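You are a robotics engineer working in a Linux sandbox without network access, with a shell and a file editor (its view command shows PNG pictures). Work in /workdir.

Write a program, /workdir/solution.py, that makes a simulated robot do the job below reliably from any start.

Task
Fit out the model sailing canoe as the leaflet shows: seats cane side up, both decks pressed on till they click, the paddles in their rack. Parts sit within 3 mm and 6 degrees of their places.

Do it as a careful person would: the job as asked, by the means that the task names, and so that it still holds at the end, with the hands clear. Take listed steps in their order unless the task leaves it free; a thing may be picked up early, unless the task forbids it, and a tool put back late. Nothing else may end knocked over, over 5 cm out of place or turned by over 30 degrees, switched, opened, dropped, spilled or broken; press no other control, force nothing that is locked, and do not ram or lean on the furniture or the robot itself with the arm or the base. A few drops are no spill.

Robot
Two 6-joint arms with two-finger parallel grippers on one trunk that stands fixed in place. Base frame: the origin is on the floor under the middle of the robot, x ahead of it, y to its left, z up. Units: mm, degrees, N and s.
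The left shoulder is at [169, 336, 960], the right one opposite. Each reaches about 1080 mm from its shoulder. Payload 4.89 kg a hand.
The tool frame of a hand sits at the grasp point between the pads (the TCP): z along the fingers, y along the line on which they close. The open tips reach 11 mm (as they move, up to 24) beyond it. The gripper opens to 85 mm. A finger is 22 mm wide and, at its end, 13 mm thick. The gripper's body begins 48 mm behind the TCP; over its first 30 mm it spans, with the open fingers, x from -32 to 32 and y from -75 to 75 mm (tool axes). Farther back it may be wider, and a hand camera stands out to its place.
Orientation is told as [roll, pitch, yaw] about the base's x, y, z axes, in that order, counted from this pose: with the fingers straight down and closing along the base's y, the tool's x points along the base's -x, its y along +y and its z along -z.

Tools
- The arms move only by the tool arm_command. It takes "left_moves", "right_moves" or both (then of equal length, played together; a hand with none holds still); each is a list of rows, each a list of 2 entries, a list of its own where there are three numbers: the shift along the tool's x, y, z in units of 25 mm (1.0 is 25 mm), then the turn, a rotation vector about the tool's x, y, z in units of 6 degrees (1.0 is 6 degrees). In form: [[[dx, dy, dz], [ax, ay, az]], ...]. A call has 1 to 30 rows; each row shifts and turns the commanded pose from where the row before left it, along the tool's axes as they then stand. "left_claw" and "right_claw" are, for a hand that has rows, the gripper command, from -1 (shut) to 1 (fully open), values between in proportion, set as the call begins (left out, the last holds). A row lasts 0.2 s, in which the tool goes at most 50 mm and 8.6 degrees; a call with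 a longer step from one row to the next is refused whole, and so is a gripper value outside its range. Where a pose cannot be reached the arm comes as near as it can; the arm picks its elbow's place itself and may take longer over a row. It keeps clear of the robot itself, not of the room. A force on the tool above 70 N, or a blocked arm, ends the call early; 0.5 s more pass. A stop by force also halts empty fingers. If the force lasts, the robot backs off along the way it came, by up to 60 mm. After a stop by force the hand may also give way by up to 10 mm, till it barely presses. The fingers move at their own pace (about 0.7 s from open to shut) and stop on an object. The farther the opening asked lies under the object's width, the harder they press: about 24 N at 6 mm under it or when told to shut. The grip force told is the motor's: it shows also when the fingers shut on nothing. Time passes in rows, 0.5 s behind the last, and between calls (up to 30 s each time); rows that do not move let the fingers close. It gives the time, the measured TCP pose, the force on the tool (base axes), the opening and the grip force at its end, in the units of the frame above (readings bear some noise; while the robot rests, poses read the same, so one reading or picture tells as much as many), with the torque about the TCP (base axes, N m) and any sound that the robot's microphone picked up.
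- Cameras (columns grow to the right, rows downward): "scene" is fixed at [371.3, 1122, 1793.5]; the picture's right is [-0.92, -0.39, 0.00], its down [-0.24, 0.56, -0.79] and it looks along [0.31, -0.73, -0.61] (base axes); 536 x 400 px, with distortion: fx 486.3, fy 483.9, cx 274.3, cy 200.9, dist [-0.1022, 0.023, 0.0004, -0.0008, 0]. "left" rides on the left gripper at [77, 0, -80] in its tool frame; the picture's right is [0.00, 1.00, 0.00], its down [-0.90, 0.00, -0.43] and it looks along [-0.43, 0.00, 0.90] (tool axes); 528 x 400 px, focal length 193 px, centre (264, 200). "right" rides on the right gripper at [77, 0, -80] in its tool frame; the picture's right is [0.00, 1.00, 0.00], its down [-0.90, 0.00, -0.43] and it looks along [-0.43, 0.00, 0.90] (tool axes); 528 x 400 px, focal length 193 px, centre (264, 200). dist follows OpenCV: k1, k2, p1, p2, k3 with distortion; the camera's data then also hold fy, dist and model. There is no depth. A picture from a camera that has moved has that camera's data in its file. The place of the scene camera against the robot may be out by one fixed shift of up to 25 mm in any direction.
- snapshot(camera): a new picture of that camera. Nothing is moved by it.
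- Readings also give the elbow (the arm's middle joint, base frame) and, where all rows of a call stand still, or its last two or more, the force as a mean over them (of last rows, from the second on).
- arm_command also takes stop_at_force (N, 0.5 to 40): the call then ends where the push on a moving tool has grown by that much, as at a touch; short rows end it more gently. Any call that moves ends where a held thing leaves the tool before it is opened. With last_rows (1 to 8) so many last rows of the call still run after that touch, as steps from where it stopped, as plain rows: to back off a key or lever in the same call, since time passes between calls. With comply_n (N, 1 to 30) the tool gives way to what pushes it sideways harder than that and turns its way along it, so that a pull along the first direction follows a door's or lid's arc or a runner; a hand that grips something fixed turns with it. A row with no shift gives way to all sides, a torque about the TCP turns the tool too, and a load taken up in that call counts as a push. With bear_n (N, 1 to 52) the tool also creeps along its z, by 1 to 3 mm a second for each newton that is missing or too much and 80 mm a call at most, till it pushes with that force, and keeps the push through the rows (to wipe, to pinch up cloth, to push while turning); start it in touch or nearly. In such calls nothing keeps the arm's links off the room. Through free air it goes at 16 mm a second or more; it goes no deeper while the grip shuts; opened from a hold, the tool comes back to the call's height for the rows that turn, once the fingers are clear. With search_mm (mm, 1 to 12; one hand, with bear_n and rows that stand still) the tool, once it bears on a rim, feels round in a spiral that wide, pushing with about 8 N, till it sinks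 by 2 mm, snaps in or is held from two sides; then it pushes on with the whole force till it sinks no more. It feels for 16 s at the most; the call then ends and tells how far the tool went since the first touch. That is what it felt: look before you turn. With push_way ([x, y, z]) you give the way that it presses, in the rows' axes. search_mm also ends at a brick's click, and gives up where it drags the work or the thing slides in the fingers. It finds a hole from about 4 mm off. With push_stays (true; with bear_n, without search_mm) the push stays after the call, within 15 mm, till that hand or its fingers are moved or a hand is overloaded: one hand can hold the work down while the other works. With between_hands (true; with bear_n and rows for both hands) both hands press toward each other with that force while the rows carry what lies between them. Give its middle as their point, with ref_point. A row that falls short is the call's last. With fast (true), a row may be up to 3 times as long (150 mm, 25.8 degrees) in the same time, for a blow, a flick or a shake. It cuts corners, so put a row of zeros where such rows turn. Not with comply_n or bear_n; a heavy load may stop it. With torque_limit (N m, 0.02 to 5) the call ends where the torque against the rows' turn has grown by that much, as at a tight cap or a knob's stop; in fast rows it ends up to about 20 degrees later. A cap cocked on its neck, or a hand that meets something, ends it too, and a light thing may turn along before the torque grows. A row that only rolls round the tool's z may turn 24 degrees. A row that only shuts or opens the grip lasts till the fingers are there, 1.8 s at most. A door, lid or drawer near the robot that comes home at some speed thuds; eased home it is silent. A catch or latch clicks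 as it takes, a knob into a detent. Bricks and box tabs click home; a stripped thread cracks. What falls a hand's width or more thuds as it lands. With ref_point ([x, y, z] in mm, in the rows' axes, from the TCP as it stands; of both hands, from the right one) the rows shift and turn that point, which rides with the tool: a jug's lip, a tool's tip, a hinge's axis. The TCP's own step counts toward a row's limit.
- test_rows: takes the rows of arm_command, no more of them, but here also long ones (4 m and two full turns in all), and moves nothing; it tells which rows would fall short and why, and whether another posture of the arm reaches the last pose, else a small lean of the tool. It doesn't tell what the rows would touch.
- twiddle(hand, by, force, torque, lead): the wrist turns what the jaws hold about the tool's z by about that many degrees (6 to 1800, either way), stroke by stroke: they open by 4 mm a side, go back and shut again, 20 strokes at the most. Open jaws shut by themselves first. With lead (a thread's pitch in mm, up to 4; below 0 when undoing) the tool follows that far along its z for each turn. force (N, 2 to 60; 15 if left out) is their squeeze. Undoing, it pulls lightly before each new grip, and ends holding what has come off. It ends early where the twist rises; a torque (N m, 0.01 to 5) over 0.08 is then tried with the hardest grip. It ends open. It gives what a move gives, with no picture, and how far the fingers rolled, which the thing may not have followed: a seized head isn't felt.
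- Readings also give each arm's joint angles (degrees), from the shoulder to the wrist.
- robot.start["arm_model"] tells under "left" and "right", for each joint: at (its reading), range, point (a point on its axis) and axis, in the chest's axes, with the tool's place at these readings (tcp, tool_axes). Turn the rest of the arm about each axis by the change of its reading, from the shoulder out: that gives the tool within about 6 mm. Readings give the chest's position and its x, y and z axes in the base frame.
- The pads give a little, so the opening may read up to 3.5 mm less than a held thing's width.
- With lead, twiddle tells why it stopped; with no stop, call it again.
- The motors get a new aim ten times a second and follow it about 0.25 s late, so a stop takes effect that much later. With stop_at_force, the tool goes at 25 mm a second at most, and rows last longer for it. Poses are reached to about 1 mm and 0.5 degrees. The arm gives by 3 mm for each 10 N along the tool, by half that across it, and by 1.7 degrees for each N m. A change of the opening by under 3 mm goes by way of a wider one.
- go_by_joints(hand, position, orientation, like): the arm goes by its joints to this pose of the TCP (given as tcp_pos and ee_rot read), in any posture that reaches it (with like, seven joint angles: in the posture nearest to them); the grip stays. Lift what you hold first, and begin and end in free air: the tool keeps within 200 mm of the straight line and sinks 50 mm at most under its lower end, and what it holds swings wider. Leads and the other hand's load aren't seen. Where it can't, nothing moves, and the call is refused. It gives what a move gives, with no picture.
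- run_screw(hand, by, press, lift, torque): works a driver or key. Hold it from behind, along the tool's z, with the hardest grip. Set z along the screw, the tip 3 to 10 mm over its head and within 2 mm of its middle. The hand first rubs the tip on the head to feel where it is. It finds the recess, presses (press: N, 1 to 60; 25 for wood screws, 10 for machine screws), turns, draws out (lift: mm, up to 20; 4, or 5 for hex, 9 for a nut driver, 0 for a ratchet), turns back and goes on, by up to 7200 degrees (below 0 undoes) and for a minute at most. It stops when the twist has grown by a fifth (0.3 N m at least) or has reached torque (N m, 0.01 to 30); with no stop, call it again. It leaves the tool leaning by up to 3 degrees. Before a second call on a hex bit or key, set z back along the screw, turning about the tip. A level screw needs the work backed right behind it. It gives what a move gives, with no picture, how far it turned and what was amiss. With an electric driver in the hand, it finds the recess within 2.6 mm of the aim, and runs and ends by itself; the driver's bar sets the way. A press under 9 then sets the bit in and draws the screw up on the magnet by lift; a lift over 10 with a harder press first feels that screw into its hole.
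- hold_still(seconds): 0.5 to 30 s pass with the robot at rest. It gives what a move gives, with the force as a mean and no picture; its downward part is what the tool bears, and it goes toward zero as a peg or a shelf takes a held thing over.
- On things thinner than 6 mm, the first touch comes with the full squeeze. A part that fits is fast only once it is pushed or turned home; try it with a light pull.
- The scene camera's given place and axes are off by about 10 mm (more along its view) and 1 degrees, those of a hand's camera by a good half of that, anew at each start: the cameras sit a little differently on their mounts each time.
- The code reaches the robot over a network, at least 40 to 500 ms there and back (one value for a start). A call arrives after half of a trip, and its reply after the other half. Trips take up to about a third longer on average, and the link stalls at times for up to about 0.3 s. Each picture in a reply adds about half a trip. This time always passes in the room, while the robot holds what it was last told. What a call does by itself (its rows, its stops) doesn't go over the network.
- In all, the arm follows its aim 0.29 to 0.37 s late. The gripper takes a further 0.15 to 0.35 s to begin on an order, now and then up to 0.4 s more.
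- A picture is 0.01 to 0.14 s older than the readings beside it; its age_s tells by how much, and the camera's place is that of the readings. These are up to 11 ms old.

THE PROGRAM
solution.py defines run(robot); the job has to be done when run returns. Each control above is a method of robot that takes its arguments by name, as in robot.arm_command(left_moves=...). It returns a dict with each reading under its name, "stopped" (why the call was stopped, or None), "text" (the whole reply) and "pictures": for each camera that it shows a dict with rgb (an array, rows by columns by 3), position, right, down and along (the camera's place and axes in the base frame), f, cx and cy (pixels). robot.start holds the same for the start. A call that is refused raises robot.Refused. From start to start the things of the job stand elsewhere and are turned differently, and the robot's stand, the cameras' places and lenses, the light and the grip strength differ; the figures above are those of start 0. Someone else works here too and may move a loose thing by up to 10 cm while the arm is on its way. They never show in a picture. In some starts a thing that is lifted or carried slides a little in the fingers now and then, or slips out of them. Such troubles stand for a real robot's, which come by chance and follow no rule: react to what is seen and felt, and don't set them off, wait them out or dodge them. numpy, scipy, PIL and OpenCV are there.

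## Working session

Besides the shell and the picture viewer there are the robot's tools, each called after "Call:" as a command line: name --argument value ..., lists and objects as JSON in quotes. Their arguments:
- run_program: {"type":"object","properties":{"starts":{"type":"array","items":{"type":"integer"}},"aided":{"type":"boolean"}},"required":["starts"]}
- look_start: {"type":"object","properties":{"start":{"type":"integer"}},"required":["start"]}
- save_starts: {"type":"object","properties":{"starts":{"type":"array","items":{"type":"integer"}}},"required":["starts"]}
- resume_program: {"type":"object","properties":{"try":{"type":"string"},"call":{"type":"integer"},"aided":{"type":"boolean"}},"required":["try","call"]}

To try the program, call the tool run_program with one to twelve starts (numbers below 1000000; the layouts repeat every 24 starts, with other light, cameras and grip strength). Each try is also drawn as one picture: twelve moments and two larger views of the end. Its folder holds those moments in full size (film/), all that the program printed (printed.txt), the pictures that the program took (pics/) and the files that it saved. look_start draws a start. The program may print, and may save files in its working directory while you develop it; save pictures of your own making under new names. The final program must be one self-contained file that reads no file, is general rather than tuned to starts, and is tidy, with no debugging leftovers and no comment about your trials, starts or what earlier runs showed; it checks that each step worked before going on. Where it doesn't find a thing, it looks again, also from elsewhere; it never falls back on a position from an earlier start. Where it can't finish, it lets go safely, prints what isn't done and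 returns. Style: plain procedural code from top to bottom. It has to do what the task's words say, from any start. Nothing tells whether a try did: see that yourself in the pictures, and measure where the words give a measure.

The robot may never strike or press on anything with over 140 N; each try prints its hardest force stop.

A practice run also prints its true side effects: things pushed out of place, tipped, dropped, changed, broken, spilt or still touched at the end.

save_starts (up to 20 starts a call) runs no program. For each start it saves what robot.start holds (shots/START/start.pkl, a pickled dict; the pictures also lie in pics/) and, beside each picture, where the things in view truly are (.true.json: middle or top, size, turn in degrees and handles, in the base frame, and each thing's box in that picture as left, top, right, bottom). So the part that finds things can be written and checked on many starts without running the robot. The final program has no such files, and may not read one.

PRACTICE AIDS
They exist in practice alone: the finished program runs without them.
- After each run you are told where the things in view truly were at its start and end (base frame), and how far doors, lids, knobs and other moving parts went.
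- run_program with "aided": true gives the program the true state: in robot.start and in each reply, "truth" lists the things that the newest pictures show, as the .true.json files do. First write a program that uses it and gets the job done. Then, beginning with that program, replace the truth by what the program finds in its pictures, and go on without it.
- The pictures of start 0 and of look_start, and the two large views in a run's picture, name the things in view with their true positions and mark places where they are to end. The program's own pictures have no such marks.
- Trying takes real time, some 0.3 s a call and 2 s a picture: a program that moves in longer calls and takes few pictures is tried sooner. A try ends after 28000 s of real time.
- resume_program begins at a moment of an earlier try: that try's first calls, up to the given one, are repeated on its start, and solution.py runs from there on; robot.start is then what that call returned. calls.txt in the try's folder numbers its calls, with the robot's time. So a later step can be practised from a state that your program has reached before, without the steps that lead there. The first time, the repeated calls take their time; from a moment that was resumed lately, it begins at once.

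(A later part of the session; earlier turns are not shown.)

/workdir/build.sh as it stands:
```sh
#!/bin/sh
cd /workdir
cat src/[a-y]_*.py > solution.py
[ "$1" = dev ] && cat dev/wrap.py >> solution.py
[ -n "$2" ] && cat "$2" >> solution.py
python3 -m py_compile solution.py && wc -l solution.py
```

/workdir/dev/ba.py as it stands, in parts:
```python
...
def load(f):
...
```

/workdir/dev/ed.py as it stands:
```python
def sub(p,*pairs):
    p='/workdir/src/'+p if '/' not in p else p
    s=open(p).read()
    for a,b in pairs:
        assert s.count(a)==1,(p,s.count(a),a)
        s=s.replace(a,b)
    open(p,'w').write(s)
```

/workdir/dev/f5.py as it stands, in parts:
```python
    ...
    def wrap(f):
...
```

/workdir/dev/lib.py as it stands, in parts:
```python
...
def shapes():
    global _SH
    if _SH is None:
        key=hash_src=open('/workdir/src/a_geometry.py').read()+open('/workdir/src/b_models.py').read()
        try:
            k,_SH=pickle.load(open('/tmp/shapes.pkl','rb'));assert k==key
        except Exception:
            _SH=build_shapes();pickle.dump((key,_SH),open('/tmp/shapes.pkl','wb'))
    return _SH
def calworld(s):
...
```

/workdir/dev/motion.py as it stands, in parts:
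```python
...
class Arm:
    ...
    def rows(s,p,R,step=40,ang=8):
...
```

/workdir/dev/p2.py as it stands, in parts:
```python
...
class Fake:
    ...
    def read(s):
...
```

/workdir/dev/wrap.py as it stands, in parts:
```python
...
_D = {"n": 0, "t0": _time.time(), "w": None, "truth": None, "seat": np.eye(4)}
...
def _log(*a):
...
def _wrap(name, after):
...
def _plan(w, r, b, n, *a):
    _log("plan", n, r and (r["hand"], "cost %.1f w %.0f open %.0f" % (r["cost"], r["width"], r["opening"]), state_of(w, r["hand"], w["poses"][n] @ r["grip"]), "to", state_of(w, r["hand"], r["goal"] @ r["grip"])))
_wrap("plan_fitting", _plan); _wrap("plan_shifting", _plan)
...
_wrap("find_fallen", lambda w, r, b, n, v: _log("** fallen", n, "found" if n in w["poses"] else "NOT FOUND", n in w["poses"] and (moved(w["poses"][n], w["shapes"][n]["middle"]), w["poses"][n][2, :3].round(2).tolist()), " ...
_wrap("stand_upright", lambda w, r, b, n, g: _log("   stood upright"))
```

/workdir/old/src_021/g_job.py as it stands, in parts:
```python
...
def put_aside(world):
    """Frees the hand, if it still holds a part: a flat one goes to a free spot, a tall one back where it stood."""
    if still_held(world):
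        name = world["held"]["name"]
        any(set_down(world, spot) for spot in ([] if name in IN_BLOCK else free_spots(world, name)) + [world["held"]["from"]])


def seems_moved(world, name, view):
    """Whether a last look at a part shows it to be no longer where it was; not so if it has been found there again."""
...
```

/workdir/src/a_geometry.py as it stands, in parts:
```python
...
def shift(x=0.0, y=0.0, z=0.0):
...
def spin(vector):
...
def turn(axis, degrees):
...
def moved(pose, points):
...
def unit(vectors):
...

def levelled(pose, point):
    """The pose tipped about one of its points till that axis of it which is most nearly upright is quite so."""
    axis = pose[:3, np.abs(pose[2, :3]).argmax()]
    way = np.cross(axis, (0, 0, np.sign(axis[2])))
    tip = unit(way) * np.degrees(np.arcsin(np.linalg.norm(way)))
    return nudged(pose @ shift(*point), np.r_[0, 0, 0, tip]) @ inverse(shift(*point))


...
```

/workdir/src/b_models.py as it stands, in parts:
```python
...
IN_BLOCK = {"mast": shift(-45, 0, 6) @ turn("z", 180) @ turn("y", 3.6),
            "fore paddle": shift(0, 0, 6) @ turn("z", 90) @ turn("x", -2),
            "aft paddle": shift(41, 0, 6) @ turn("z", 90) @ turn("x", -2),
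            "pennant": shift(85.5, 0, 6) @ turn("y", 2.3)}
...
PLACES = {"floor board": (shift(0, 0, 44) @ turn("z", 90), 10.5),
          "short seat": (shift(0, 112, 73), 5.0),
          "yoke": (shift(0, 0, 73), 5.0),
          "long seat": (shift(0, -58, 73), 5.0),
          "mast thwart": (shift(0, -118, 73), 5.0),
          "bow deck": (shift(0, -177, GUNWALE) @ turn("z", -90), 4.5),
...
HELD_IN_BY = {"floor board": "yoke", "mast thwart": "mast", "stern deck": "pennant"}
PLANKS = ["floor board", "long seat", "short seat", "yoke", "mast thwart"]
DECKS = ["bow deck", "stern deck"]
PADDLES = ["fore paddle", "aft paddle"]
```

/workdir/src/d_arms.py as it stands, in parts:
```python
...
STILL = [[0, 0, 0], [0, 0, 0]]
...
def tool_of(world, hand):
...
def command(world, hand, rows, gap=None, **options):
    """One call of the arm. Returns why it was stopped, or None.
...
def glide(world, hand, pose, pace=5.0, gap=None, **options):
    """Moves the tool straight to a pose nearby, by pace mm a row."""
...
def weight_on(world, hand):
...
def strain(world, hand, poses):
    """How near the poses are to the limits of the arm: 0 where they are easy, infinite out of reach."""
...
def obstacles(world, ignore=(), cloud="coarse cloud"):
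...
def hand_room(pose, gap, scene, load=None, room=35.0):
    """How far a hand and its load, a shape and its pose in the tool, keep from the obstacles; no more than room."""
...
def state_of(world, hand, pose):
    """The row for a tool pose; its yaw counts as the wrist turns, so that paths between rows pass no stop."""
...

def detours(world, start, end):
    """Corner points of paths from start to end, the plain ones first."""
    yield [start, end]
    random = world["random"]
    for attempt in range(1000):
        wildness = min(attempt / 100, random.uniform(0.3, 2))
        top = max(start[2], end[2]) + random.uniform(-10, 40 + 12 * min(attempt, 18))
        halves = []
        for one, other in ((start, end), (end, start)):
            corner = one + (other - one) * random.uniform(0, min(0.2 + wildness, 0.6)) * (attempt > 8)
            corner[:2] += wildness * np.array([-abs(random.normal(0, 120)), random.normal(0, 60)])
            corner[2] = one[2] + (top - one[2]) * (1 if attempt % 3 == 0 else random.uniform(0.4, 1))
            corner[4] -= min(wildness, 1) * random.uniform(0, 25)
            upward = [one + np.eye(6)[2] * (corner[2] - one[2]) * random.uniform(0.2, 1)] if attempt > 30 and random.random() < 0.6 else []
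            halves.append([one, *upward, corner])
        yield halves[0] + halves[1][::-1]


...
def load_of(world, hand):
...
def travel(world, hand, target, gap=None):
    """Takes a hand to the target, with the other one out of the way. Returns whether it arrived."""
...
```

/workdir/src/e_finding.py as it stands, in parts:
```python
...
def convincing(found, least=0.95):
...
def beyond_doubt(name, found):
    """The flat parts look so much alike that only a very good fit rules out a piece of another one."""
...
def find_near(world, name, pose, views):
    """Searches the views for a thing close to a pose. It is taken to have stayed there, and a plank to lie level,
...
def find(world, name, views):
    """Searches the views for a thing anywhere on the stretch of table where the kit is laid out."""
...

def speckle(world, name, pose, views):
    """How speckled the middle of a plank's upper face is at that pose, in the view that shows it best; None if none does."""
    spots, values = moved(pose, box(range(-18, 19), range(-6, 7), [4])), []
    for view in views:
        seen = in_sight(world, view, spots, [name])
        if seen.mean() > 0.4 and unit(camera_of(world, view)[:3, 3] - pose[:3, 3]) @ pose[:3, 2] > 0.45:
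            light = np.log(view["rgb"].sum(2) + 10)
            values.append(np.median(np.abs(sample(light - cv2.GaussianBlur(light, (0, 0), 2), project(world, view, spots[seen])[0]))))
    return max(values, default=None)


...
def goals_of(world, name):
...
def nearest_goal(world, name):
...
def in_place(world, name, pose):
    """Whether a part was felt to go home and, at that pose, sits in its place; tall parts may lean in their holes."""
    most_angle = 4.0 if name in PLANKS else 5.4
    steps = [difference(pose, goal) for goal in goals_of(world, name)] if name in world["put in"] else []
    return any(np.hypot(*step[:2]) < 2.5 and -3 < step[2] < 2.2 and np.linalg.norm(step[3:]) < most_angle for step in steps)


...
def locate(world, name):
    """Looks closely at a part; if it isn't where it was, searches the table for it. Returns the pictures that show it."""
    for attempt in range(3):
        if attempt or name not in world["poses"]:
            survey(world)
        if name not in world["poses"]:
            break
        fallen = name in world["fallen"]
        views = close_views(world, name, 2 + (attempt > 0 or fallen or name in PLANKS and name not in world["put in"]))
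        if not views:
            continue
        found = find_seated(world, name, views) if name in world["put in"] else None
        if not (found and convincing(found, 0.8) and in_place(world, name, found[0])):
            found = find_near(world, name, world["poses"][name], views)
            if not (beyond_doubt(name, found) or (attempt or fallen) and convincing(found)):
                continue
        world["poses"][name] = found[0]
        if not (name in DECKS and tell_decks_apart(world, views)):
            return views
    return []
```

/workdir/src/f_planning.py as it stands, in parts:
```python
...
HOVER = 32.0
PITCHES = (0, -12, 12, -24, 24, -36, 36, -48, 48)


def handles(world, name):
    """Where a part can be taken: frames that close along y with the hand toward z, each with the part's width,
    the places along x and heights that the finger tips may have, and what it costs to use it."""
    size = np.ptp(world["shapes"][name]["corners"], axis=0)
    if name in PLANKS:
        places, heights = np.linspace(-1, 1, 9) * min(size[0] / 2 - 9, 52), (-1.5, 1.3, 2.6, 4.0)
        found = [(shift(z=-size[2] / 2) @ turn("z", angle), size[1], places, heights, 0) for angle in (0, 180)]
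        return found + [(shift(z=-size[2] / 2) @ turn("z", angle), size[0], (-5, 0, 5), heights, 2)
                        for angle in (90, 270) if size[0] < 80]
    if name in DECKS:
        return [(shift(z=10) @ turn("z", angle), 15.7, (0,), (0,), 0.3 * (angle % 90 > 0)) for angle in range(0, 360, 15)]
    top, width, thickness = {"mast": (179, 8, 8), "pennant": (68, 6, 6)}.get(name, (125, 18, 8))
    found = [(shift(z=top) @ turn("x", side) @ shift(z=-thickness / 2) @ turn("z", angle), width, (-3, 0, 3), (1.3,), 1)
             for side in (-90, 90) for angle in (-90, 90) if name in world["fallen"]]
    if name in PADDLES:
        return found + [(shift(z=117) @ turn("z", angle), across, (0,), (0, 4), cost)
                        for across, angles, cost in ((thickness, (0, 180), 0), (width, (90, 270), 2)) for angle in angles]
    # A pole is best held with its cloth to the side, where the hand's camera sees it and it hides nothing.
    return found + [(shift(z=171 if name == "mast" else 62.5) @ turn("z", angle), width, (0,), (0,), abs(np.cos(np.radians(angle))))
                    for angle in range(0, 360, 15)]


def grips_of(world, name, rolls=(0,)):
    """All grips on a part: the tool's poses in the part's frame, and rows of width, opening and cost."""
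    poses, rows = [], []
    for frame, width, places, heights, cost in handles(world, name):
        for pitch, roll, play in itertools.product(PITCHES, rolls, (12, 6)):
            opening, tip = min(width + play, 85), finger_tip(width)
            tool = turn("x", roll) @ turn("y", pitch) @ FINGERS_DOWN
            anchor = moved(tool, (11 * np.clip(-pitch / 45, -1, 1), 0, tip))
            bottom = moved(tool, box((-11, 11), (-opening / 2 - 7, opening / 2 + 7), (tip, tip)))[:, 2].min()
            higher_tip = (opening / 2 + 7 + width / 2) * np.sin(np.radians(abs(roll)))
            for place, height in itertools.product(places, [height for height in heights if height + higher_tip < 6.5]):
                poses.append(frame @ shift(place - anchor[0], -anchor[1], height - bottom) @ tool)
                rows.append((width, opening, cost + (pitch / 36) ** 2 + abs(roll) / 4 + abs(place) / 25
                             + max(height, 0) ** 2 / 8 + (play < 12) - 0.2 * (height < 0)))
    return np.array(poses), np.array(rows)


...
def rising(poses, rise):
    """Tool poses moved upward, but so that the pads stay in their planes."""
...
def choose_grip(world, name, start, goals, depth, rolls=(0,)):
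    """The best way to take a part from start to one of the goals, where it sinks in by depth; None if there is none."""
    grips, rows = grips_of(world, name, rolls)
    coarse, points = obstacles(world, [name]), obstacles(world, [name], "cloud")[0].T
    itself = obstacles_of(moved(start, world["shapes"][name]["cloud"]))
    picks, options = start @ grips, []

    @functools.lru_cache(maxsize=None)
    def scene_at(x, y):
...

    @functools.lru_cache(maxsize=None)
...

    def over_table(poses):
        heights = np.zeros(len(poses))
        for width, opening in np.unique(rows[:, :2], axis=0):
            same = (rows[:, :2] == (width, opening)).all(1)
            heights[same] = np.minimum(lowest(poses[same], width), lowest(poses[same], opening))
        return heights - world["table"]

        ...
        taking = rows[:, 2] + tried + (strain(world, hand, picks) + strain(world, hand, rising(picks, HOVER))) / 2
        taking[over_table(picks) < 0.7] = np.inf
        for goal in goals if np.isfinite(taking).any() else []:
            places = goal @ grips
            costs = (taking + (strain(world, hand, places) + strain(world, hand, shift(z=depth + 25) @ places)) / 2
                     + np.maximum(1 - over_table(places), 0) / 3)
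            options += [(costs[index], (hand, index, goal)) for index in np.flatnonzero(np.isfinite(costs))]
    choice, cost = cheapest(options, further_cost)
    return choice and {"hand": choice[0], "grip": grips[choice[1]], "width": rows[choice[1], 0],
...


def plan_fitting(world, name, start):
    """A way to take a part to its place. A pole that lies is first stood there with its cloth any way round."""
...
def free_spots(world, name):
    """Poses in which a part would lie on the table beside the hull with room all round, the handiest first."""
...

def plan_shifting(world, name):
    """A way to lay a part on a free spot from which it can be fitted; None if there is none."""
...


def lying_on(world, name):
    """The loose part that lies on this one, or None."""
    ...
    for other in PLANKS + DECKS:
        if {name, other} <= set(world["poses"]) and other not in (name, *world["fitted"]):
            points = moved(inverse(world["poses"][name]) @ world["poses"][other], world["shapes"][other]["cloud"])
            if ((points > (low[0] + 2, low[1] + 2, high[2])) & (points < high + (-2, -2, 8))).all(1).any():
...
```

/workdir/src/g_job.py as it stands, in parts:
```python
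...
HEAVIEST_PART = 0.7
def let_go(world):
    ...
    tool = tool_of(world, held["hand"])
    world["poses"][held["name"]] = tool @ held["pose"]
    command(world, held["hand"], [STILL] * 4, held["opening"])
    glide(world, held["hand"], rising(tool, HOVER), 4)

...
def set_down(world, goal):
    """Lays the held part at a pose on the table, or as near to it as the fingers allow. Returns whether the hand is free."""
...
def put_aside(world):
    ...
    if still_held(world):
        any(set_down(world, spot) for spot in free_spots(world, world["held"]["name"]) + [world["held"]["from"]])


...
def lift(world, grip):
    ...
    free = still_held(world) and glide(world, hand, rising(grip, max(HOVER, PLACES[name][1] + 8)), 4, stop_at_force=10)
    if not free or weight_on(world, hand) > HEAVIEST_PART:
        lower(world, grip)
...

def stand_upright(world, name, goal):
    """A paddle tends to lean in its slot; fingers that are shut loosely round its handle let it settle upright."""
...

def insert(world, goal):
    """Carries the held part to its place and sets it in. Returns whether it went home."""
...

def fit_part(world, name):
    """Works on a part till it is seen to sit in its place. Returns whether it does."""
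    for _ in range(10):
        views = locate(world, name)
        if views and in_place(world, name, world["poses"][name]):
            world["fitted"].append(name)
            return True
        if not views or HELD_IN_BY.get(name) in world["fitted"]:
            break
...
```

View /tmp/b.png

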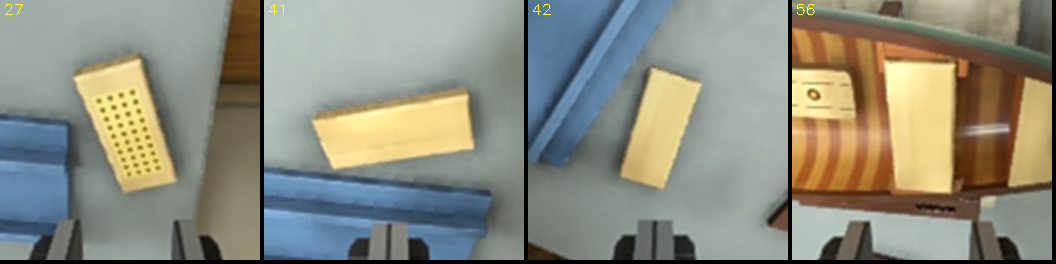

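```bash
cd /workdir && python3 - <<'E'
import sys;sys.path.insert(0,'dev')
from ed import sub
sub('a_geometry.py',
('''def levelled(pose, point):
''','''def frame_of(origin, y, z):
    pose = shift(*origin)
    pose[:3, :3] = np.c_[np.cross(y, z), y, z]
    return pose


def levelled(pose, point):
'''))
sub('b_models.py',
('''PLANKS = ["floor board", "long seat", "short seat", "yoke", "mast thwart"]
''','''SEATS = ["long seat", "short seat"]
PLANKS = ["floor board", *SEATS, "yoke", "mast thwart"]
'''))
sub('e_finding.py',
('''def speckle(world, name, pose, views):
    """How speckled the middle of a plank's upper face is at that pose, in the view that shows it best; None if none does."""
''','''def cane_shown(world, name, pose, views):
    """1 if the top of a seat at that pose is speckled like cane, -1 if it is plain, 0 if no view shows it."""
'''),
('''    return max(values, default=None)
''','''    return np.sign(max(values) - 0.022) if values else 0


def right_side_up(world, name, pose, views):
    """A plank fits the pictures as well when it is turned over: a seat's top is its cane side, another's the upper one."""
    return max((pose, pose @ turn("x", 180)), key=lambda side: side[2, 2] / 4 + (name in SEATS and cane_shown(world, name, side, views)))
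'''),
('''    most_angle = 4.0 if name in PLANKS else 5.4
''','''    most_angle = 4.0 if name in PLANKS else 5.0
'''),
('''            found = find_near(world, name, world["poses"][name], views)
            if not (beyond_doubt(name, found) or (attempt or fallen) and convincing(found)):
                continue
        world["poses"][name] = found[0]
''','''            found = find_near(world, name, world["poses"][name], views)
            if fallen and not convincing(found, 1.4):
                found = max(found, find(world, name, views), key=merit)
            if not (beyond_doubt(name, found) or (attempt or fallen) and convincing(found, 0.95 - 0.1 * fallen * attempt)):
                continue
        world["poses"][name] = right_side_up(world, name, found[0], views) if name in PLANKS else found[0]
'''))
s=open('src/f_planning.py').read()
a=s.index('def handles(');b=s.index('def grips_of(')
s=s[:a]+'''def box_handles(up, middle, size, closings):
    """Handles on a box whose thickness is along z, from each face that looks up, closing along one of the given axes."""
    found, axes = [], np.eye(3)
    for top, closing, side in itertools.product(range(3), closings, (1, -1)):
        if top != closing and abs(up[top]) > 0.55 and size[closing] < 80:
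            frame = frame_of(middle, side * axes[closing], np.sign(up[top]) * axes[top]) @ shift(z=size[top] / 2 - size[2])
            reach = min(size[3 - top - closing] / 2 - 9, 52)
            places = np.linspace(-reach, reach, 9) if reach > 10 else (-5, 0, 5)
            found.append((frame, size[closing], places, (-1.5, 1.3, 2.6, 4.0), 2 * (size[closing] > 30) + (top != 2)))
    return found


def stick_handles(up, along, width, cost):
    """Handles across something round that lies on its side, at a place along its z."""
    top = unit(up * (1, 1, 0))
    return [(frame_of((0, 0, along) - top * min(width / 2, 4), side * np.cross(top, (0, 0, 1)), top), width, (-3, 0, 3), (1.3,), cost)
            for side in (-1, 1) if abs(up[2]) < 0.85]


def handles(world, name, up):
    """Where a part can be taken when up, in its own axes, is upward: frames that close along y with the hand toward z,
    each with the part's width, the places along x and heights that the finger tips may have, and what it costs to use it."""
    if name in PLANKS:
        return box_handles(up, (0, 0, 0), np.ptp(world["shapes"][name]["corners"], axis=0), (0, 1, 2))
    if name in DECKS:
        return ([(shift(z=10) @ turn("z", angle), 15.7, (0,), (0,), 0.3 * (angle % 90 > 0)) for angle in range(0, 360, 15)]
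                + stick_handles(up, 21, 15.7, 1) + (box_handles(up, (2, 0, 4), (56, 44.6, 7.7), (0, 2)) if up[2] < 0.7 else []))
    if name in PADDLES:
        lying = box_handles(up * (1, 1, 0), (0, 0, 125.5), (18, 8, 8), (0, 1)) + stick_handles(up, 100, 6, 3) + stick_handles(up, 78, 6, 4)
        return lying + [(shift(z=117) @ turn("z", angle), width, (0,), (0, 4), cost)
                        for width, angles, cost in ((8, (0, 180), 0), (18, (90, 270), 2)) for angle in angles]
    width, top, others = (8, 171, (179, 45, 15)) if name == "mast" else (6, 62.5, (68, 27, 10))
    # A pole is best held with its cloth to the side, where the hand's camera sees it and it hides nothing.
    return ([handle for cost, along in enumerate(others, 1) for handle in stick_handles(up, along, width, cost)]
            + [(shift(z=top) @ turn("z", angle), width, (0,), (0,), abs(np.cos(np.radians(angle)))) for angle in range(0, 360, 15)])


'''+s[b:]
open('src/f_planning.py','w').write(s)
sub('f_planning.py',
('''def grips_of(world, name, rolls=(0,)):
    """All grips on a part: the tool's poses in the part's frame, and rows of width, opening and cost."""
''','''def grips_of(world, name, start, rolls):
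    """All grips on a part that lies at start: the tool's poses in the part's frame, and rows of width, opening and cost."""
'''),
("in handles(world, name):","in handles(world, name, start[2, :3]):"),
("grips, rows = grips_of(world, name, rolls)","grips, rows = grips_of(world, name, start, rolls)"),
('''    def over_table(poses):
        heights = np.zeros(len(poses))
        for width, opening in np.unique(rows[:, :2], axis=0):
            same = (rows[:, :2] == (width, opening)).all(1)
''','''    def over_table(poses, indices):
        heights = np.zeros(len(poses))
        for width, opening in gaps:
            same = (rows[indices, :2] == (width, opening)).all(1)
'''),
('''    picks, options = start @ grips, []
''','''    picks, gaps, options = start @ grips, np.unique(rows[:, :2], axis=0), []
'''),
('''        taking[over_table(picks) < 0.7] = np.inf
        for goal in goals if np.isfinite(taking).any() else []:
            places = goal @ grips
            costs = (taking + (strain(world, hand, places) + strain(world, hand, shift(z=depth + 25) @ places)) / 2
                     + np.maximum(1 - over_table(places), 0) / 3)
            options += [(costs[index], (hand, index, goal)) for index in np.flatnonzero(np.isfinite(costs))]
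''','''        usable = np.flatnonzero(np.isfinite(taking) & (over_table(picks, slice(None)) > 0.7))
        for goal in goals if len(usable) else []:
            places = goal @ grips[usable]
            costs = (taking[usable] + (strain(world, hand, places) + strain(world, hand, shift(z=depth + 25) @ places)) / 2
                     + np.maximum(1 - over_table(places, usable), 0) / 3)
            options += [(cost, (hand, index, goal)) for cost, index in zip(costs, usable) if cost < MOST_COST]
'''),
('''PITCHES = (0, -12, 12, -24, 24, -36, 36, -48, 48)
''','''PITCHES = (0, -12, 12, -24, 24, -36, 36, -48, 48)
MOST_COST = 30.0
# How far a part may be tipped as it is let go: up to 70 degrees it falls flat with its top up, beyond that it is only moved.
TIPS = (0, 30, 50, 70, 180, 135, 100)
'''))
s=open('src/f_planning.py').read()
a=s.index('def plan_shifting(');b=s.index('def lying_on(')
s=s[:a]+'''def tipped(world, name, spot, angle):
    """Poses over a spot in which a part is tipped by that angle and just touches the table."""
    shape, ways = world["shapes"][name], ((1, 0, 0), (-1, 0, 0), (0, 1, 0), (0, -1, 0))
    poses = [spot @ shift(*shape["middle"]) @ spin(np.multiply(way, angle)) @ shift(*-shape["middle"]) for way in ways[:4 if angle % 180 else 1]]
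    return [shift(z=world["table"] - moved(pose, shape["corners"])[:, 2].min()) @ pose for pose in poses]


def plan_shifting(world, name):
    """A way to lay a part, if possible top up, on a free spot from which it can be fitted; None if there is none."""
    spots = free_spots(world, name)
    for angle, rolls in itertools.product(TIPS, ((0,), (-4, 4, -8, 8))):
        left = spots
        while left:
            landings = [(spot, goal) for spot in left[:12] for goal in tipped(world, name, spot, angle)]
            plan = choose_grip(world, name, world["poses"][name], [goal for _, goal in landings], 0, rolls)
            chosen = plan and next(spot for spot, goal in landings if goal is plan["goal"])
            if plan and plan_fitting(world, name, chosen):
                return plan
            left = [spot for spot in left if spot is not chosen] if plan else left[12:]
    return None


'''+s[b:]
open('src/f_planning.py','w').write(s)
sub('f_planning.py',
('''        if {name, other} <= set(world["poses"]) and other not in (name, *world["fitted"]):
''','''        if {name, other} <= set(world["poses"]) and other not in (name, *world["fitted"]) and world["poses"][name][2, 2] > 0.7:
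'''))
sub('g_job.py',
('''    world["poses"][held["name"]] = tool @ held["pose"]
    command(world, held["hand"], [STILL] * 4, held["opening"])
''','''    pose = world["poses"][held["name"]] = tool @ held["pose"]
    if held["name"] in world["fallen"] or pose[2, 2] < 0.9:
        world["fallen"][held["name"]] = pose
    command(world, held["hand"], [STILL] * 4, held["opening"])
'''),
('''        any(set_down(world, spot) for spot in free_spots(world, world["held"]["name"]) + [world["held"]["from"]])
''','''        name = world["held"]["name"]
        spots = free_spots(world, name)
        any(set_down(world, goal) for goal in [*(goal for angle in TIPS for spot in spots for goal in tipped(world, name, spot, angle)),
                                               world["held"]["from"]])
'''),
("if not free or weight_on(world, hand) > HEAVIEST_PART:","if not free or name in IN_BLOCK and weight_on(world, hand) > HEAVIEST_PART:"),
('''            if name in PADDLES:
                stand_upright(world, name, goal)
''',''))
s=open('src/g_job.py').read()
a=s.index('def stand_upright(');b=s.index('def insert(')
s=s[:a]+s[b:]
s=s.replace('''def fit_part(world, name):
    """Works on a part till it is seen to sit in its place. Returns whether it does."""
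    for _ in range(10):
        views = locate(world, name)
        if views and in_place(world, name, world["poses"][name]):
            world["fitted"].append(name)
            return True
''','''def stand_upright(world, name):
    """A paddle that leans in its slot is pushed on till its foot is at the other wall, and then tipped back to rest on that one.

    Returns whether it had to be touched.
    """
    goal = nearest_goal(world, name)
    lean = np.degrees(world["poses"][name][:3, 2] @ goal[:3, 1])
    plan = abs(lean) > 1.6 and plan_fitting(world, name, goal)
    if not (plan and plan["width"] < 10 and travel(world, plan["hand"], rising(goal @ plan["grip"], HOVER), plan["width"] + 24)):
        return False
    hand, target = plan["hand"], goal @ plan["grip"]
    if glide(world, hand, target, 3, stop_at_force=2):
        for push in (12 + 5.5, -12 - 1.5, 0):
            glide(world, hand, shift(*goal[:3, 1] * np.sign(lean) * push) @ target, 1, stop_at_force=1.5)
    glide(world, hand, rising(target, HOVER), 4)
    world["poses"][name] = goal
    return True


def fit_part(world, name):
    """Works on a part till it is seen to sit in its place. Returns whether it does."""
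    touches = 0
    for _ in range(12):
        views = locate(world, name)
        if views and in_place(world, name, world["poses"][name]):
            if name in PADDLES and touches < 2 and stand_upright(world, name):
                touches += 1
                continue
            world["fitted"].append(name)
            return True
''')
open('src/g_job.py','w').write(s)
sub('d_arms.py',
('''def detours(world, start, end):
    """Corner points of paths from start to end, the plain ones first."""
''','''def detours(world, start, end):
    """Corner points of paths from start to end, the plain and low ones first."""
'''),
("top = max(start[2], end[2]) + random.uniform(-10, 40 + 12 * min(attempt, 18))","top = max(start[2], end[2]) + random.uniform(-10, min(10 + (4 if world[\"held\"] else 12) * attempt, 250))"))
sub('/workdir/dev/wrap.py',
('''_wrap("stand_upright", lambda w, r, b, n, g: _log("   stood upright"))''','''_wrap("stand_upright", lambda w, r, b, n: r and _log("** stood upright", n))
_wrap("right_side_up", lambda w, r, b, n, p, v: r[2, 2] < 0.8 and _log("** side", n, r[2, :3].round(2).tolist(), [cane_shown(w, n, x, v) for x in (r, r @ turn("x", 180))]))'''),
('''"to", state_of(w, r["hand"], r["goal"] @ r["grip"])))''','''"to", state_of(w, r["hand"], r["goal"] @ r["grip"]), "tip %.0f" % np.degrees(np.arccos(min(1, r["goal"][2, 2])))))'''))
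E
./build.sh dev; cd dev; cat > p6.py <<'E'
# planner on flat parts that lie any way up on the table
from lib import *
from multiprocessing import Pool
shapes();PP=pickle.load(open('poses.pkl','rb'))
def rests(sh):
    h=ConvexHull(sh['corners']);c=sh['corners'];com=np.array([-3,0,7.]) if len(c)>8 else np.zeros(3);out=[]
    for eq in np.unique(h.equations.round(4),axis=0):
        P=c[np.abs(c@eq[:3]+eq[3])<0.3];R=Rotation.align_vectors([[0,0,-1]],[eq[:3]])[0].as_matrix()
        Q=(P-com)@R.T
        try: ok=ConvexHull(Q[:,:2]).equations[:,2].max()<-1
        except Exception: ok=False
        if ok and R[2,2]<.9 and abs(R[2,0])<.95: T=np.eye(4);T[:3,:3]=R;T[2,3]=-(c@R.T)[:,2].min();out.append(T)
    return out
def one(k):
    R=np.random.default_rng(k);s=k%24;n=['short seat','long seat','bow deck','stern deck','mast thwart'][k%5]
    w=calworld(s);w['poses']=dict(PP[s]);w.update(chest=np.array([0,0,960.]))
    for m in PLACES:
        if m==n:break
        w['poses'][m]=goals_of(w,m)[0];w['fitted'].append(m)
    sh=w['shapes'][n];a=w['poses'].pop(n)[:3,3];b=goals_of(w,n)[0][:3,3];tree=cKDTree(obstacles(w)[0][:2].T);st=rests(sh)
    while True:
        c=a+(b-a)*R.uniform(0,1)+R.normal(size=3)*40
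        T=shift(c[0],c[1],w['table'])@turn('z',R.uniform(0,360))@st[R.integers(len(st))]
        P=moved(T,sh['cloud'])
        if tree.query(P[:,:2])[0].min()>3 and P[:,0].min()>605:break
    if n=='mast thwart' and T[2,2]<-.5: T=T@turn('x',180)
    w['poses'][n]=T;w['fallen']={n:T};t=time.time()
    p=plan_fitting(w,n,T);o='direct'
    if not p: p=plan_shifting(w,n);o='shift'
    return '%d %s up %s %.0fs '%(k,n,T[2,:3],time.time()-t)+(o+' %s cost %.1f w %.0f %s -> %s tip %.0f'%(p['hand'],p['cost'],p['width'],state_of(w,p['hand'],T@p['grip']).round(),state_of(w,p['hand'],p['goal']@p['grip']).round(),np.degrees(np.arccos(min(1,p['goal'][2,2])))) if p else 'NONE %s'%T[:3,3])
with Pool(2) as p:
    for r in p.imap(one,range(int(sys.argv[1]),int(sys.argv[2]))): print(r,flush=True)
E
export OMP_NUM_THREADS=1 OPENBLAS_NUM_THREADS=1; timeout 550 python3 p6.py 0 30
```

```text
1950 solution.py
0 short seat up [-0.  0. -1.] 21s shift left cost 4.9 w 26 [814. 271. 767. -44. -19. -67.] -> [908.  39. 784. -62.   0.  90.] tip 70
1 long seat up [ 0. -1.  0.] 16s shift left cost 4.0 w 79 [826. -29. 771.   5. -11.  22.] -> [878. -74. 759. -48.   0.  90.] tip 30
2 bow deck up [-0.58  0.   -0.81] 16s shift right cost 5.2 w 8 [ 906. -535.  788.   43.  -35.  -48.] -> [ 883. -177.  782.  -58.  -17.   23.] tip 30
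3 stern deck up [-0.22  0.72 -0.66] 2s shift left cost 24.7 w 56 [710. 253. 780. -67.   6.  71.] -> [878.  -5. 752. -66.  -0. -90.] tip 0
4 mast thwart up [-0. -0.  1.] 0s direct left cost 0.5 w 20 [784. 270. 766.  -0.   0. -14.] -> [ 698. -108.  835.    0.    0.    0.] tip 0
5 short seat up [-0.  0. -1.] 19s shift left cost 8.5 w 26 [ 835.  284.  768.  -39.   28. -125.] -> [858.  40. 783. -62.   0.  90.] tip 70
6 long seat up [ 0. -1.  0.] 9s shift right cost 4.8 w 79 [851. -93. 772.   5.  11. 153.] -> [871. -49. 764. -42. -24. 120.] tip 30
7 bow deck up [-0.  0. -1.] 44s shift right cost 2.3 w 56 [ 821. -316.  776.    4.  -11.   18.] -> [870. -40. 776.  -0. -12.  -0.] tip 180
8 stern deck up [ 0.66  0.   -0.75] 8s shift left cost 4.0 w 8 [ 613.  241.  792.  -35.  -33. -137.] -> [878.   4. 780. -60.   0.  -0.] tip 30
9 mast thwart up [0. 1. 0.] 8s shift left cost 9.5 w 8 [729. 341. 778.   0.   0. -96.] -> [867.  84. 763. -60.  -0.   0.] tip 30
10 short seat up [0. 1. 0.] 221s shift left cost 13.1 w 63 [737. 259. 780. -22.  43.  27.] -> [865.  17. 755.  36. -21.  60.] tip 180
11 long seat up [0. 1. 0.] 4s shift left cost 13.5 w 79 [819.  76. 773.   6. -23.  14.] -> [878.  29. 744. -66.  -0.  90.] tip 0
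12 bow deck up [-0.  0. -1.] 31s shift right cost 5.9 w 56 [ 638. -333.  776.   48.    1.   91.] -> [878. -39. 785.  62.  -0. -90.] tip 70
13 stern deck up [-0.59  0.   -0.81] 10s shift left cost 4.5 w 8 [699. 280. 787. -38.  38. 135.] -> [865.  54. 780. -60.   0.  -0.] tip 30
14 mast thwart up [0. 1. 0.] 3s shift left cost 8.0 w 61 [901. 416. 772. -36.  -2. -87.] -> [878. -18. 753. -54.  -0.  90.] tip 0
15 short seat up [ 0. -1.  0.] 34s shift left cost 18.4 w 8 [757. 111. 789.  16.  18. -51.] -> [886. -49. 767. -66.  -4.  15.] tip 30
16 long seat up [ 0. -1.  0.] 6s shift right cost 5.1 w 79 [836.   3. 772.   8.   9. 137.] -> [871. -89. 764. -42. -24. 120.] tip 30
17 bow deck up [-0.  0. -1.] 21s shift left cost 5.8 w 56 [ 644. -241.  776.    1.  -48.    1.] -> [878.  88. 782. -62.  -0.  90.] tip 70
18 stern deck up [-0.22  0.72 -0.66] 2s shift left cost 29.6 w 56 [813. 200. 786. -56.  36.  43.] -> [878.  45. 742. -66.  -0. -90.] tip 0
19 mast thwart up [0. 1. 0.] 6s shift left cost 4.4 w 61 [ 833.  -10.  769.    0.   -0. -158.] -> [878. -26. 763. -60.  -0.  90.] tip 30
20 short seat up [ 0. -1.  0.] 5s shift left cost 4.8 w 63 [838.  79. 775.  -0.  -0. 132.] -> [878. -24. 765. -60.   0.  90.] tip 30
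21 long seat up [0. 1. 0.] 9s shift left cost 4.7 w 79 [806. 205. 771.  -7. -10. -34.] -> [878. -77. 763. -48.  -0.  90.] tip 30
22 bow deck up [-0.  0. -1.] 34s shift right cost 10.5 w 56 [ 737. -307.  779.   17.  -45.   15.] -> [863. -41. 784. -55. -28. 115.] tip 70
23 stern deck up [-0.59  0.   -0.81] 9s shift left cost 4.0 w 8 [ 731.  337.  787.  -27.  -47. -121.] -> [878.   4. 781. -60.   0.  -0.] tip 30
24 mast thwart up [-0. -0.  1.] 1s direct left cost 2.0 w 20 [827. 196. 768.  -5.  11.  23.] -> [ 735. -108.  837.    0.  -12. -180.] tip 0
25 short seat up [0. 1. 0.] 14s shift left cost 3.8 w 63 [806. 124. 777.  -9.  -7. -52.] -> [878. -70. 763. -48.  -0.  90.] tip 30
26 long seat up [0. 1. 0.] 19s shift right cost 5.2 w 79 [818. -84. 776.   5. -24.  11.] -> [ 887. -181.  758.  -31.  -18.  120.] tip 30
27 bow deck up [-0.22 -0.71 -0.67] 17s shift right cost 6.6 w 56 [ 788. -380.  786.   17.  -53.   33.] -> [860.  -9. 779. -42. -24. 120.] tip 30
28 stern deck up [-0.  0. -1.] 21s shift left cost 6.2 w 56 [630. 207. 776.  23. -42.  29.] -> [878.  39. 785. -62.  -0.  90.] tip 70
29 mast thwart up [ 0. -1.  0.] 3s shift left cost 12.2 w 61 [959. 154. 777. -33. -35. 137.] -> [878.  37. 750. -42.   0. -90.] tip 0
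```

```bash
cd /workdir && python3 - <<'E'
import sys;sys.path.insert(0,'dev')
from ed import sub
sub('f_planning.py',
('''# How far a part may be tipped as it is let go: up to 70 degrees it falls flat with its top up, beyond that it is only moved.
TIPS = (0, 30, 50, 70, 180, 135, 100)
''','''# How far a part may be tipped as it is let go: so that it falls flat with its top up, or any other way.
RIGHTING, ANYHOW = (0, 30, 50, 70), (180, 135, 100)
'''),
('''                     + np.maximum(1 - over_table(places, usable), 0) / 3)
''','''                     + np.maximum(1 - over_table(places, usable), 0) / 3 + 5 * (1 - goal[2, 2]) * (name not in IN_BLOCK))
'''),
('''def tipped(world, name, spot, angle):
    """Poses over a spot in which a part is tipped by that angle and just touches the table."""
    shape, ways = world["shapes"][name], ((1, 0, 0), (-1, 0, 0), (0, 1, 0), (0, -1, 0))
    poses = [spot @ shift(*shape["middle"]) @ spin(np.multiply(way, angle)) @ shift(*-shape["middle"]) for way in ways[:4 if angle % 180 else 1]]
''','''def tipped(world, name, spot, angles):
    """Poses over a spot in which a part is tipped by one of the angles and just touches the table."""
    shape, ways = world["shapes"][name], np.array([(1, 0, 0), (-1, 0, 0), (0, 1, 0), (0, -1, 0)])
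    poses = [spot @ shift(*shape["middle"]) @ spin(way * angle) @ shift(*-shape["middle"])
             for angle in angles for way in ways[:4 if angle % 180 else 1]]
'''),
('''    spots = free_spots(world, name)
    for angle, rolls in itertools.product(TIPS, ((0,), (-4, 4, -8, 8))):
        left = spots
        while left:
            landings = [(spot, goal) for spot in left[:12] for goal in tipped(world, name, spot, angle)]
            plan = choose_grip(world, name, world["poses"][name], [goal for _, goal in landings], 0, rolls)
''','''    spots, start, askew = free_spots(world, name), world["poses"][name], (-4, 4, -8, 8)
    ways = [((0,), (0,)), ((0,), askew)] if name in IN_BLOCK or start[2, 2] > 0.8 else [(RIGHTING, (0,))]
    for angles, rolls in ways + [(ANYHOW, (0,)), (RIGHTING + ANYHOW, askew)] * (name in world["fallen"] or start[2, 2] < 0):
        left = spots
        while left:
            landings = [(spot, goal) for spot in left[:12] for goal in tipped(world, name, spot, angles)]
            plan = choose_grip(world, name, start, [goal for _, goal in landings], 0, rolls)
'''))
sub('g_job.py',
('''        any(set_down(world, goal) for goal in [*(goal for angle in TIPS for spot in spots for goal in tipped(world, name, spot, angle)),
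                                               world["held"]["from"]])
''','''        goals = [goal for angle in RIGHTING + ANYHOW for spot in spots for goal in tipped(world, name, spot, [angle])]
        any(set_down(world, goal) for goal in goals + [world["held"]["from"]])
'''))
E
cd dev; export OMP_NUM_THREADS=1 OPENBLAS_NUM_THREADS=1; timeout 570 python3 p6.py 0 30
```

```text
0 short seat up [-0.  0. -1.] 2s shift left cost 8.2 w 26 [814. 271. 767. -44. -19. -67.] -> [908.  39. 784. -62.   0.  90.] tip 70
1 long seat up [ 0. -1.  0.] 4s shift right cost 3.1 w 8 [825. -30. 781.  -0.   0. 112.] -> [ 869. -105.  774.   35.  -20.  -30.] tip 50
2 bow deck up [-0.58  0.   -0.81] 2s shift right cost 4.4 w 8 [ 908. -533.  786.   43.  -35.  -48.] -> [ 852. -115.  799.  -31.  -28.   56.] tip 50
3 stern deck up [-0.22  0.72 -0.66] 4s shift left cost 3.7 w 8 [707. 249. 786. -44.  -2. -16.] -> [ 863.  -14.  795.  -35.  -20. -150.] tip 50
4 mast thwart up [-0. -0.  1.] 0s direct left cost 0.5 w 20 [784. 270. 766.  -0.   0. -14.] -> [ 698. -108.  835.    0.    0.    0.] tip 0
5 short seat up [-0.  0. -1.] 3s shift left cost 11.8 w 26 [ 835.  284.  768.  -39.   28. -125.] -> [858.  40. 783. -62.   0.  90.] tip 70
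6 long seat up [ 0. -1.  0.] 3s shift right cost 3.2 w 8 [846. -91. 781.  -0.  -0.  63.] -> [869. -76. 774.  35. -20. 150.] tip 50
7 bow deck up [-0.  0. -1.] 10s shift right cost 10.0 w 56 [ 818. -317.  777.   11.  -34.   18.] -> [ 867.  -59.  785.   38.  -22. -120.] tip 100
8 stern deck up [ 0.66  0.   -0.75] 3s shift left cost 3.8 w 8 [615. 239. 790. -35. -33.  43.] -> [ 841.  -11.  797.  -35.  -20. -150.] tip 50
9 mast thwart up [0. 1. 0.] 3s shift left cost 3.6 w 8 [728. 333. 777. -12.   1. -96.] -> [876.  77. 771. -39. -13.   4.] tip 50
10 short seat up [0. 1. 0.] 26s shift left cost 15.6 w 63 [737. 259. 780. -22.  43.  27.] -> [878.  46. 782. -38.  -0.  90.] tip 100
11 long seat up [0. 1. 0.] 4s shift left cost 3.4 w 8 [819.  76. 781.  -0.   0. -76.] -> [878.  28. 774. -40.  -0.   0.] tip 50
12 bow deck up [-0.  0. -1.] 7s shift right cost 9.2 w 56 [ 638. -333.  776.   48.    1.   91.] -> [878. -39. 785.  62.  -0. -90.] tip 70
13 stern deck up [-0.59  0.   -0.81] 2s shift left cost 3.8 w 8 [688. 288. 785. -38.  38. 135.] -> [878.  44. 797. -40.   0.  -0.] tip 50
14 mast thwart up [0. 1. 0.] 3s shift left cost 3.6 w 8 [902. 407. 778.   0.   0.   3.] -> [ 869.   -5.  772.  -35.  -20. -150.] tip 50
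15 short seat up [ 0. -1.  0.] 6s shift left cost 6.5 w 63 [744. 134. 778. -15.  18.  40.] -> [878. -69. 768. -64.   0.  90.] tip 50
16 long seat up [ 0. -1.  0.] 3s shift left cost 3.2 w 8 [ 832.    7.  781.   -0.   -0. -133.] -> [ 869.  -85.  774.  -35.  -20. -150.] tip 50
17 bow deck up [-0.  0. -1.] 3s shift left cost 9.1 w 56 [ 644. -241.  776.    1.  -48.    1.] -> [878.  88. 782. -62.  -0.  90.] tip 70
18 stern deck up [-0.22  0.72 -0.66] 3s shift left cost 3.6 w 8 [815. 203. 786. -40.  18. 136.] -> [878.  40. 795. -40.  -0.   0.] tip 50
19 mast thwart up [0. 1. 0.] 3s shift right cost 3.5 w 8 [828. -12. 778.   0.  -0. -68.] -> [878. -58. 772.  40.  -0.  -0.] tip 50
20 short seat up [ 0. -1.  0.] 3s shift left cost 3.0 w 8 [834.  83. 781.  -0.  -0.  42.] -> [878. -22. 774. -40.   0.  -0.] tip 50
21 long seat up [0. 1. 0.] 4s shift left cost 3.0 w 8 [ 809.  203.  781.    0.    0. -124.] -> [869. -75. 774. -35. -20.  30.] tip 50
22 bow deck up [-0.  0. -1.] 10s shift right cost 10.5 w 56 [ 739. -305.  777.   10.  -34.   17.] -> [878. -11. 792.  44.  -0. -90.] tip 100
23 stern deck up [-0.59  0.   -0.81] 3s shift left cost 3.9 w 8 [ 733.  336.  786.  -27.  -47. -121.] -> [878.  -6. 798. -40.   0.  -0.] tip 50
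24 mast thwart up [-0. -0.  1.] 1s direct left cost 2.0 w 20 [827. 196. 768.  -5.  11.  23.] -> [ 735. -108.  837.    0.  -12. -180.] tip 0
25 short seat up [0. 1. 0.] 4s shift left cost 3.1 w 8 [807. 123. 781.   0.   0.  38.] -> [ 869.  -75.  774.  -35.  -20. -150.] tip 50
26 long seat up [0. 1. 0.] 7s shift right cost 4.8 w 8 [ 819. -117.  783.   12.    2.  101.] -> [ 899. -188.  776.  -13.  -39.  -94.] tip 50
27 bow deck up [-0.22 -0.71 -0.67] 3s shift right cost 3.6 w 8 [ 790. -379.  786.   10.  -43.  -58.] -> [872. -55. 795.  20. -35. 120.] tip 50
28 stern deck up [-0.  0. -1.] 3s shift left cost 9.4 w 56 [630. 207. 776.  23. -42.  29.] -> [878.  39. 785. -62.  -0.  90.] tip 70
29 mast thwart up [ 0. -1.  0.] 3s shift left cost 5.0 w 61 [962. 151. 775. -17. -17. -43.] -> [878.  31. 763. -36.   0.  90.] tip 30
```

```bash
cd /workdir && ls shots | head -3; f=$(ls shots/*/pics/*scene*.true.json shots/*/*.true.json 2>/dev/null | head -1); python3 -c "
import json,sys
d=json.load(open('$f'));d=d if isinstance(d,list) else d.get('things',d)
for t in d[:4]: print(t)"; grep -n truth dev/collector.py | head
```

```text
0
1
10
{'name': 'short seat', 'centre': [967.0, 407.0, 748.0], 'size': [26.0, 63.0, 8.0], 'yaw': -2.0, 'tilt': 21, 'foot_top_z': [740.0, 757.0], 'box': [171, 299, 190, 317]}
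{'name': 'carrying yoke', 'centre': [918.0, 244.0, 760.0], 'size': [14.0, 86.0, 8.0], 'yaw': -91.0, 'tilt': 0, 'foot_top_z': [756.0, 764.0], 'box': [209, 265, 236, 277]}
{'name': 'long seat', 'centre': [916.0, 186.0, 760.0], 'size': [26.0, 79.0, 8.0], 'yaw': -91.0, 'tilt': 0, 'foot_top_z': [756.0, 764.0], 'box': [218, 252, 244, 266]}
{'name': 'mast thwart', 'centre': [828.0, 408.0, 744.0], 'size': [20.0, 61.0, 8.0], 'yaw': 172.0, 'tilt': 0, 'foot_top_z': [740.0, 748.0], 'box': [215, 314, 234, 334]}
72:    pickle.dump({'h':A.h,'pic':pic,'r':{k:v for k,v in A.last.items() if k!='pictures'},'truth':r.get('truth')},open(name+'.pkl','wb'))
79:        for t in pickle.load(open(name+'.pkl','rb'))['truth']: allt[t['name']+str(t['centre'][1] if t['name']=='paddle' else '')]=t
92:    pickle.dump(allt,open('truth.pk','wb'))
```

```bash
cd /workdir && cat > dev/x_drop.py <<'E'


# ================= practice only: lets parts fall on the way, to exercise the recovery
_H = {"armed": None, "done": set(), "truth": {}, "P": 0.6}
class _Proxy:
    def __init__(s, r): s._r = r
    def __getattr__(s, k): return getattr(s._r, k)
    def snapshot(s, **k):
        r = s._r.snapshot(**k)
        ts = r.get("truth") or []
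        for n in {t["name"] for t in ts}: _H["truth"][n] = [(t["centre"], t["yaw"], t["tilt"]) for t in ts if t["name"] == n]
        return r
_D["truth"] = lambda n: _H["truth"].get({"yoke": "carrying yoke"}.get(n, "paddle" if "paddle" in n else n))
_run0, _insert0, _follow0 = run, insert, follow
def run(robot):
    _H["R"] = np.random.default_rng(int(robot.start["pictures"]["scene"]["rgb"].sum()) % 100000)
    _run0(_Proxy(robot))
    _log("END", _H["truth"])
def insert(world, goal):
    n = world["held"]["name"]
    if n not in _H["done"] and _H["R"].random() < _H["P"]: _H["armed"] = n
    _H["done"].add(n)
    return _insert0(world, goal)
def follow(world, hand, poses, gap=None, **options):
    h = world["held"]
    if not (h and h["hand"] == hand and _H["armed"] == h["name"] and len(poses) > 6): return _follow0(world, hand, poses, gap, **options)
    _H["armed"], R = None, _H["R"]
    k = int(np.clip(R.uniform(0.25, 1.05) * len(poses), 1, len(poses)))
    if not _follow0(world, hand, poses[:k]): return False
    tool = world["commanded"][hand]; t = tool @ shift(z=20) @ turn("y", R.normal() * 14) @ shift(z=-20)
    if np.isfinite(strain(world, hand, t[None])[0]) and hand_room(t, h["width"], obstacles(world, [h["name"]]), load_of(world, hand)) > 6: glide(world, hand, t)
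    _log("** HARNESS drops", h["name"], "at", moved(tool_of(world, hand) @ h["pose"], world["shapes"][h["name"]]["middle"]), "hull", world["poses"]["hull"][:2, 3])
    command(world, hand, [STILL] * 5, min(h["width"] + 5, 85))
    glide(world, hand, shift(z=25) @ world["commanded"][hand])
    command(world, hand, [STILL] * 5, 0)
    return False
def _loc(w, r, b, n):
    if n in w["fallen"]: _log("** located", n, bool(r), n in w["poses"] and (moved(w["poses"][n], w["shapes"][n]["middle"]), w["poses"][n][2, :3].round(2).tolist()), "truth", _D["truth"](n))
_wrap("locate", _loc)
E
./build.sh dev dev/x_drop.py; cd dev; export OMP_NUM_THREADS=1 OPENBLAS_NUM_THREADS=1; cat p2.py | head -30; timeout 400 python3 p2.py 0 3 6 12 18 21 | cut -c1-200
```

```text
1991 solution.py
from lib import *
import lib
from multiprocessing import Pool
shapes();PP=pickle.load(open('poses.pkl','rb'))
class Fake:
    def __init__(s,st):
        s.T={h:rpyT(st[h+'_tcp_pos'],st[h+'_ee_rot']) for h in SIDES};s.g={h:85. for h in SIDES};s.rows=0;s.calls=0
    def read(s):
        r={'stopped':None,'text':''}
        for h in SIDES:
            r[h+'_tcp_pos']=s.T[h][:3,3].tolist();r[h+'_ee_rot']=Rotation.from_matrix((s.T[h]@FINGERS_DOWN)[:3,:3]).as_euler('xyz',degrees=True);r[h+'_finger_gap']=s.g[h]
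        return r
    def arm_command(s,**k):
        s.calls+=1
        for h in SIDES:
            for d,a in k.get(h+'_moves',[]):
                assert np.linalg.norm(d)<=2 and np.linalg.norm(a)*6<=8.6,(d,a)
                s.T[h]=s.T[h]@shift(*np.array(d)*25)@spin(np.array(a)*6);s.rows+=1
            if h+'_claw' in k: s.g[h]=(k[h+'_claw']+1)*42.5
        return s.read()
def one(s):
    w=calworld(s);w['poses']=dict(PP[s]);w.update(chest=np.array([0,0,960.]),held=None,fitted=[]);o=[];t=time.time()
    R=w['robot']=Fake(pickle.load(open('/workdir/shots/%d/start.pkl'%s,'rb')));w['reading']=R.read();w['commanded']=R.T.copy()
    lib.look=lambda w,h:dict(hand=h,told=tool_of(w,h)@CAMERA)
    if len(lib.overview(w))<8:o.append('**overview')
    def views(n):
        if len(lib.close_views(w,n))<2:o.append('**views '+n)
    def move(n,p,depth):
        h=p['hand'];T=w['poses'][n]@p['grip']
        if not travel(w,h,rising(T,HOVER),p['opening']): o.append('**to '+n)
multiprocessing.pool.RemoteTraceback: 
"""
Traceback (most recent call last):
  File "/workdir/dev/p2.py", line 42, in one
    t0=time.time();p=plan_shifting(w,m)
                     ~~~~~~~~~~~~~^^^^^
  File "/workdir/src/f_planning.py", line 168, in plan_shifting
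    for angles, rolls in ways + [(ANYHOW, (0,)), (RIGHTING + ANYHOW, askew)] * (name in world["fallen"] or start[2, 2] < 0):
                                ~~~~~~~~~~~~~~~~~~~~~~~~~~~~~~~~~~~~~~~~~~~~~^~~~~~~~~~~~~~~~~~~~~~~~~~~~~~~~~~~~~~~~~~~~~~
TypeError: can't multiply sequence by non-int of type 'numpy.bool'
"""

The above exception was the direct cause of the following exception:

Traceback (most recent call last):
  File "/workdir/dev/p2.py", line 49, in <module>
    for r in p.imap(one,map(int,sys.argv[1:])): print(r,flush=True)
             ~~~~~~^^^^^^^^^^^^^^^^^^^^^^^^^^^
TypeError: can't multiply sequence by non-int of type 'numpy.bool'
```

```bash
cd /workdir && python3 - <<'E'
import sys;sys.path.insert(0,'dev')
from ed import sub
sub('f_planning.py',
('''    for angles, rolls in ways + [(ANYHOW, (0,)), (RIGHTING + ANYHOW, askew)] * (name in world["fallen"] or start[2, 2] < 0):
''','''    if name in world["fallen"] or start[2, 2] < 0.8:
        ways += [(RIGHTING + ANYHOW, (0,)), (RIGHTING + ANYHOW, askew)]
    for angles, rolls in ways:
'''))
E
./build.sh dev dev/x_drop.py; cd dev; export OMP_NUM_THREADS=1 OPENBLAS_NUM_THREADS=1; timeout 570 python3 p2.py $(seq 0 23) | cut -c1-220
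```

```text
1993 solution.py
0 18s rows 1794 calls 101 shift short seat 4.5 w63 (1s)
1 16s rows 1630 calls 96 
2 20s rows 1752 calls 98 shift mast thwart 1.7 w20 (4s)
3 19s rows 1841 calls 100 shift short seat 1.7 w26 (3s)
4 14s rows 1563 calls 91 
5 15s rows 1619 calls 96 
6 16s rows 1728 calls 96 
7 15s rows 1689 calls 96 
8 14s rows 1629 calls 94 
9 16s rows 1580 calls 95 
10 14s rows 1661 calls 95 
11 15s rows 1666 calls 95 
12 18s rows 1607 calls 91 mast thwart 4.3
13 16s rows 1705 calls 97 
14 23s rows 1763 calls 100 shift mast thwart 4.0 w61 (2s)
15 24s rows 1725 calls 100 shift bow deck 5.4 w16 (8s)
16 13s rows 1739 calls 95 floor board 6.8
17 16s rows 1813 calls 109 shift floor board 4.8 w26 (3s) | shift mast thwart 3.1 w61 (0s)
18 8s rows 1671 calls 94 mast thwart 6.4
19 12s rows 1662 calls 95 mast thwart 4.7
20 14s rows 1694 calls 98 shift mast thwart 3.6 w61 (1s)
21 15s rows 1694 calls 99 floor board 4.2
22 14s rows 1643 calls 93 
23 19s rows 1694 calls 93 floor board 11.4 | short seat 4.8
```

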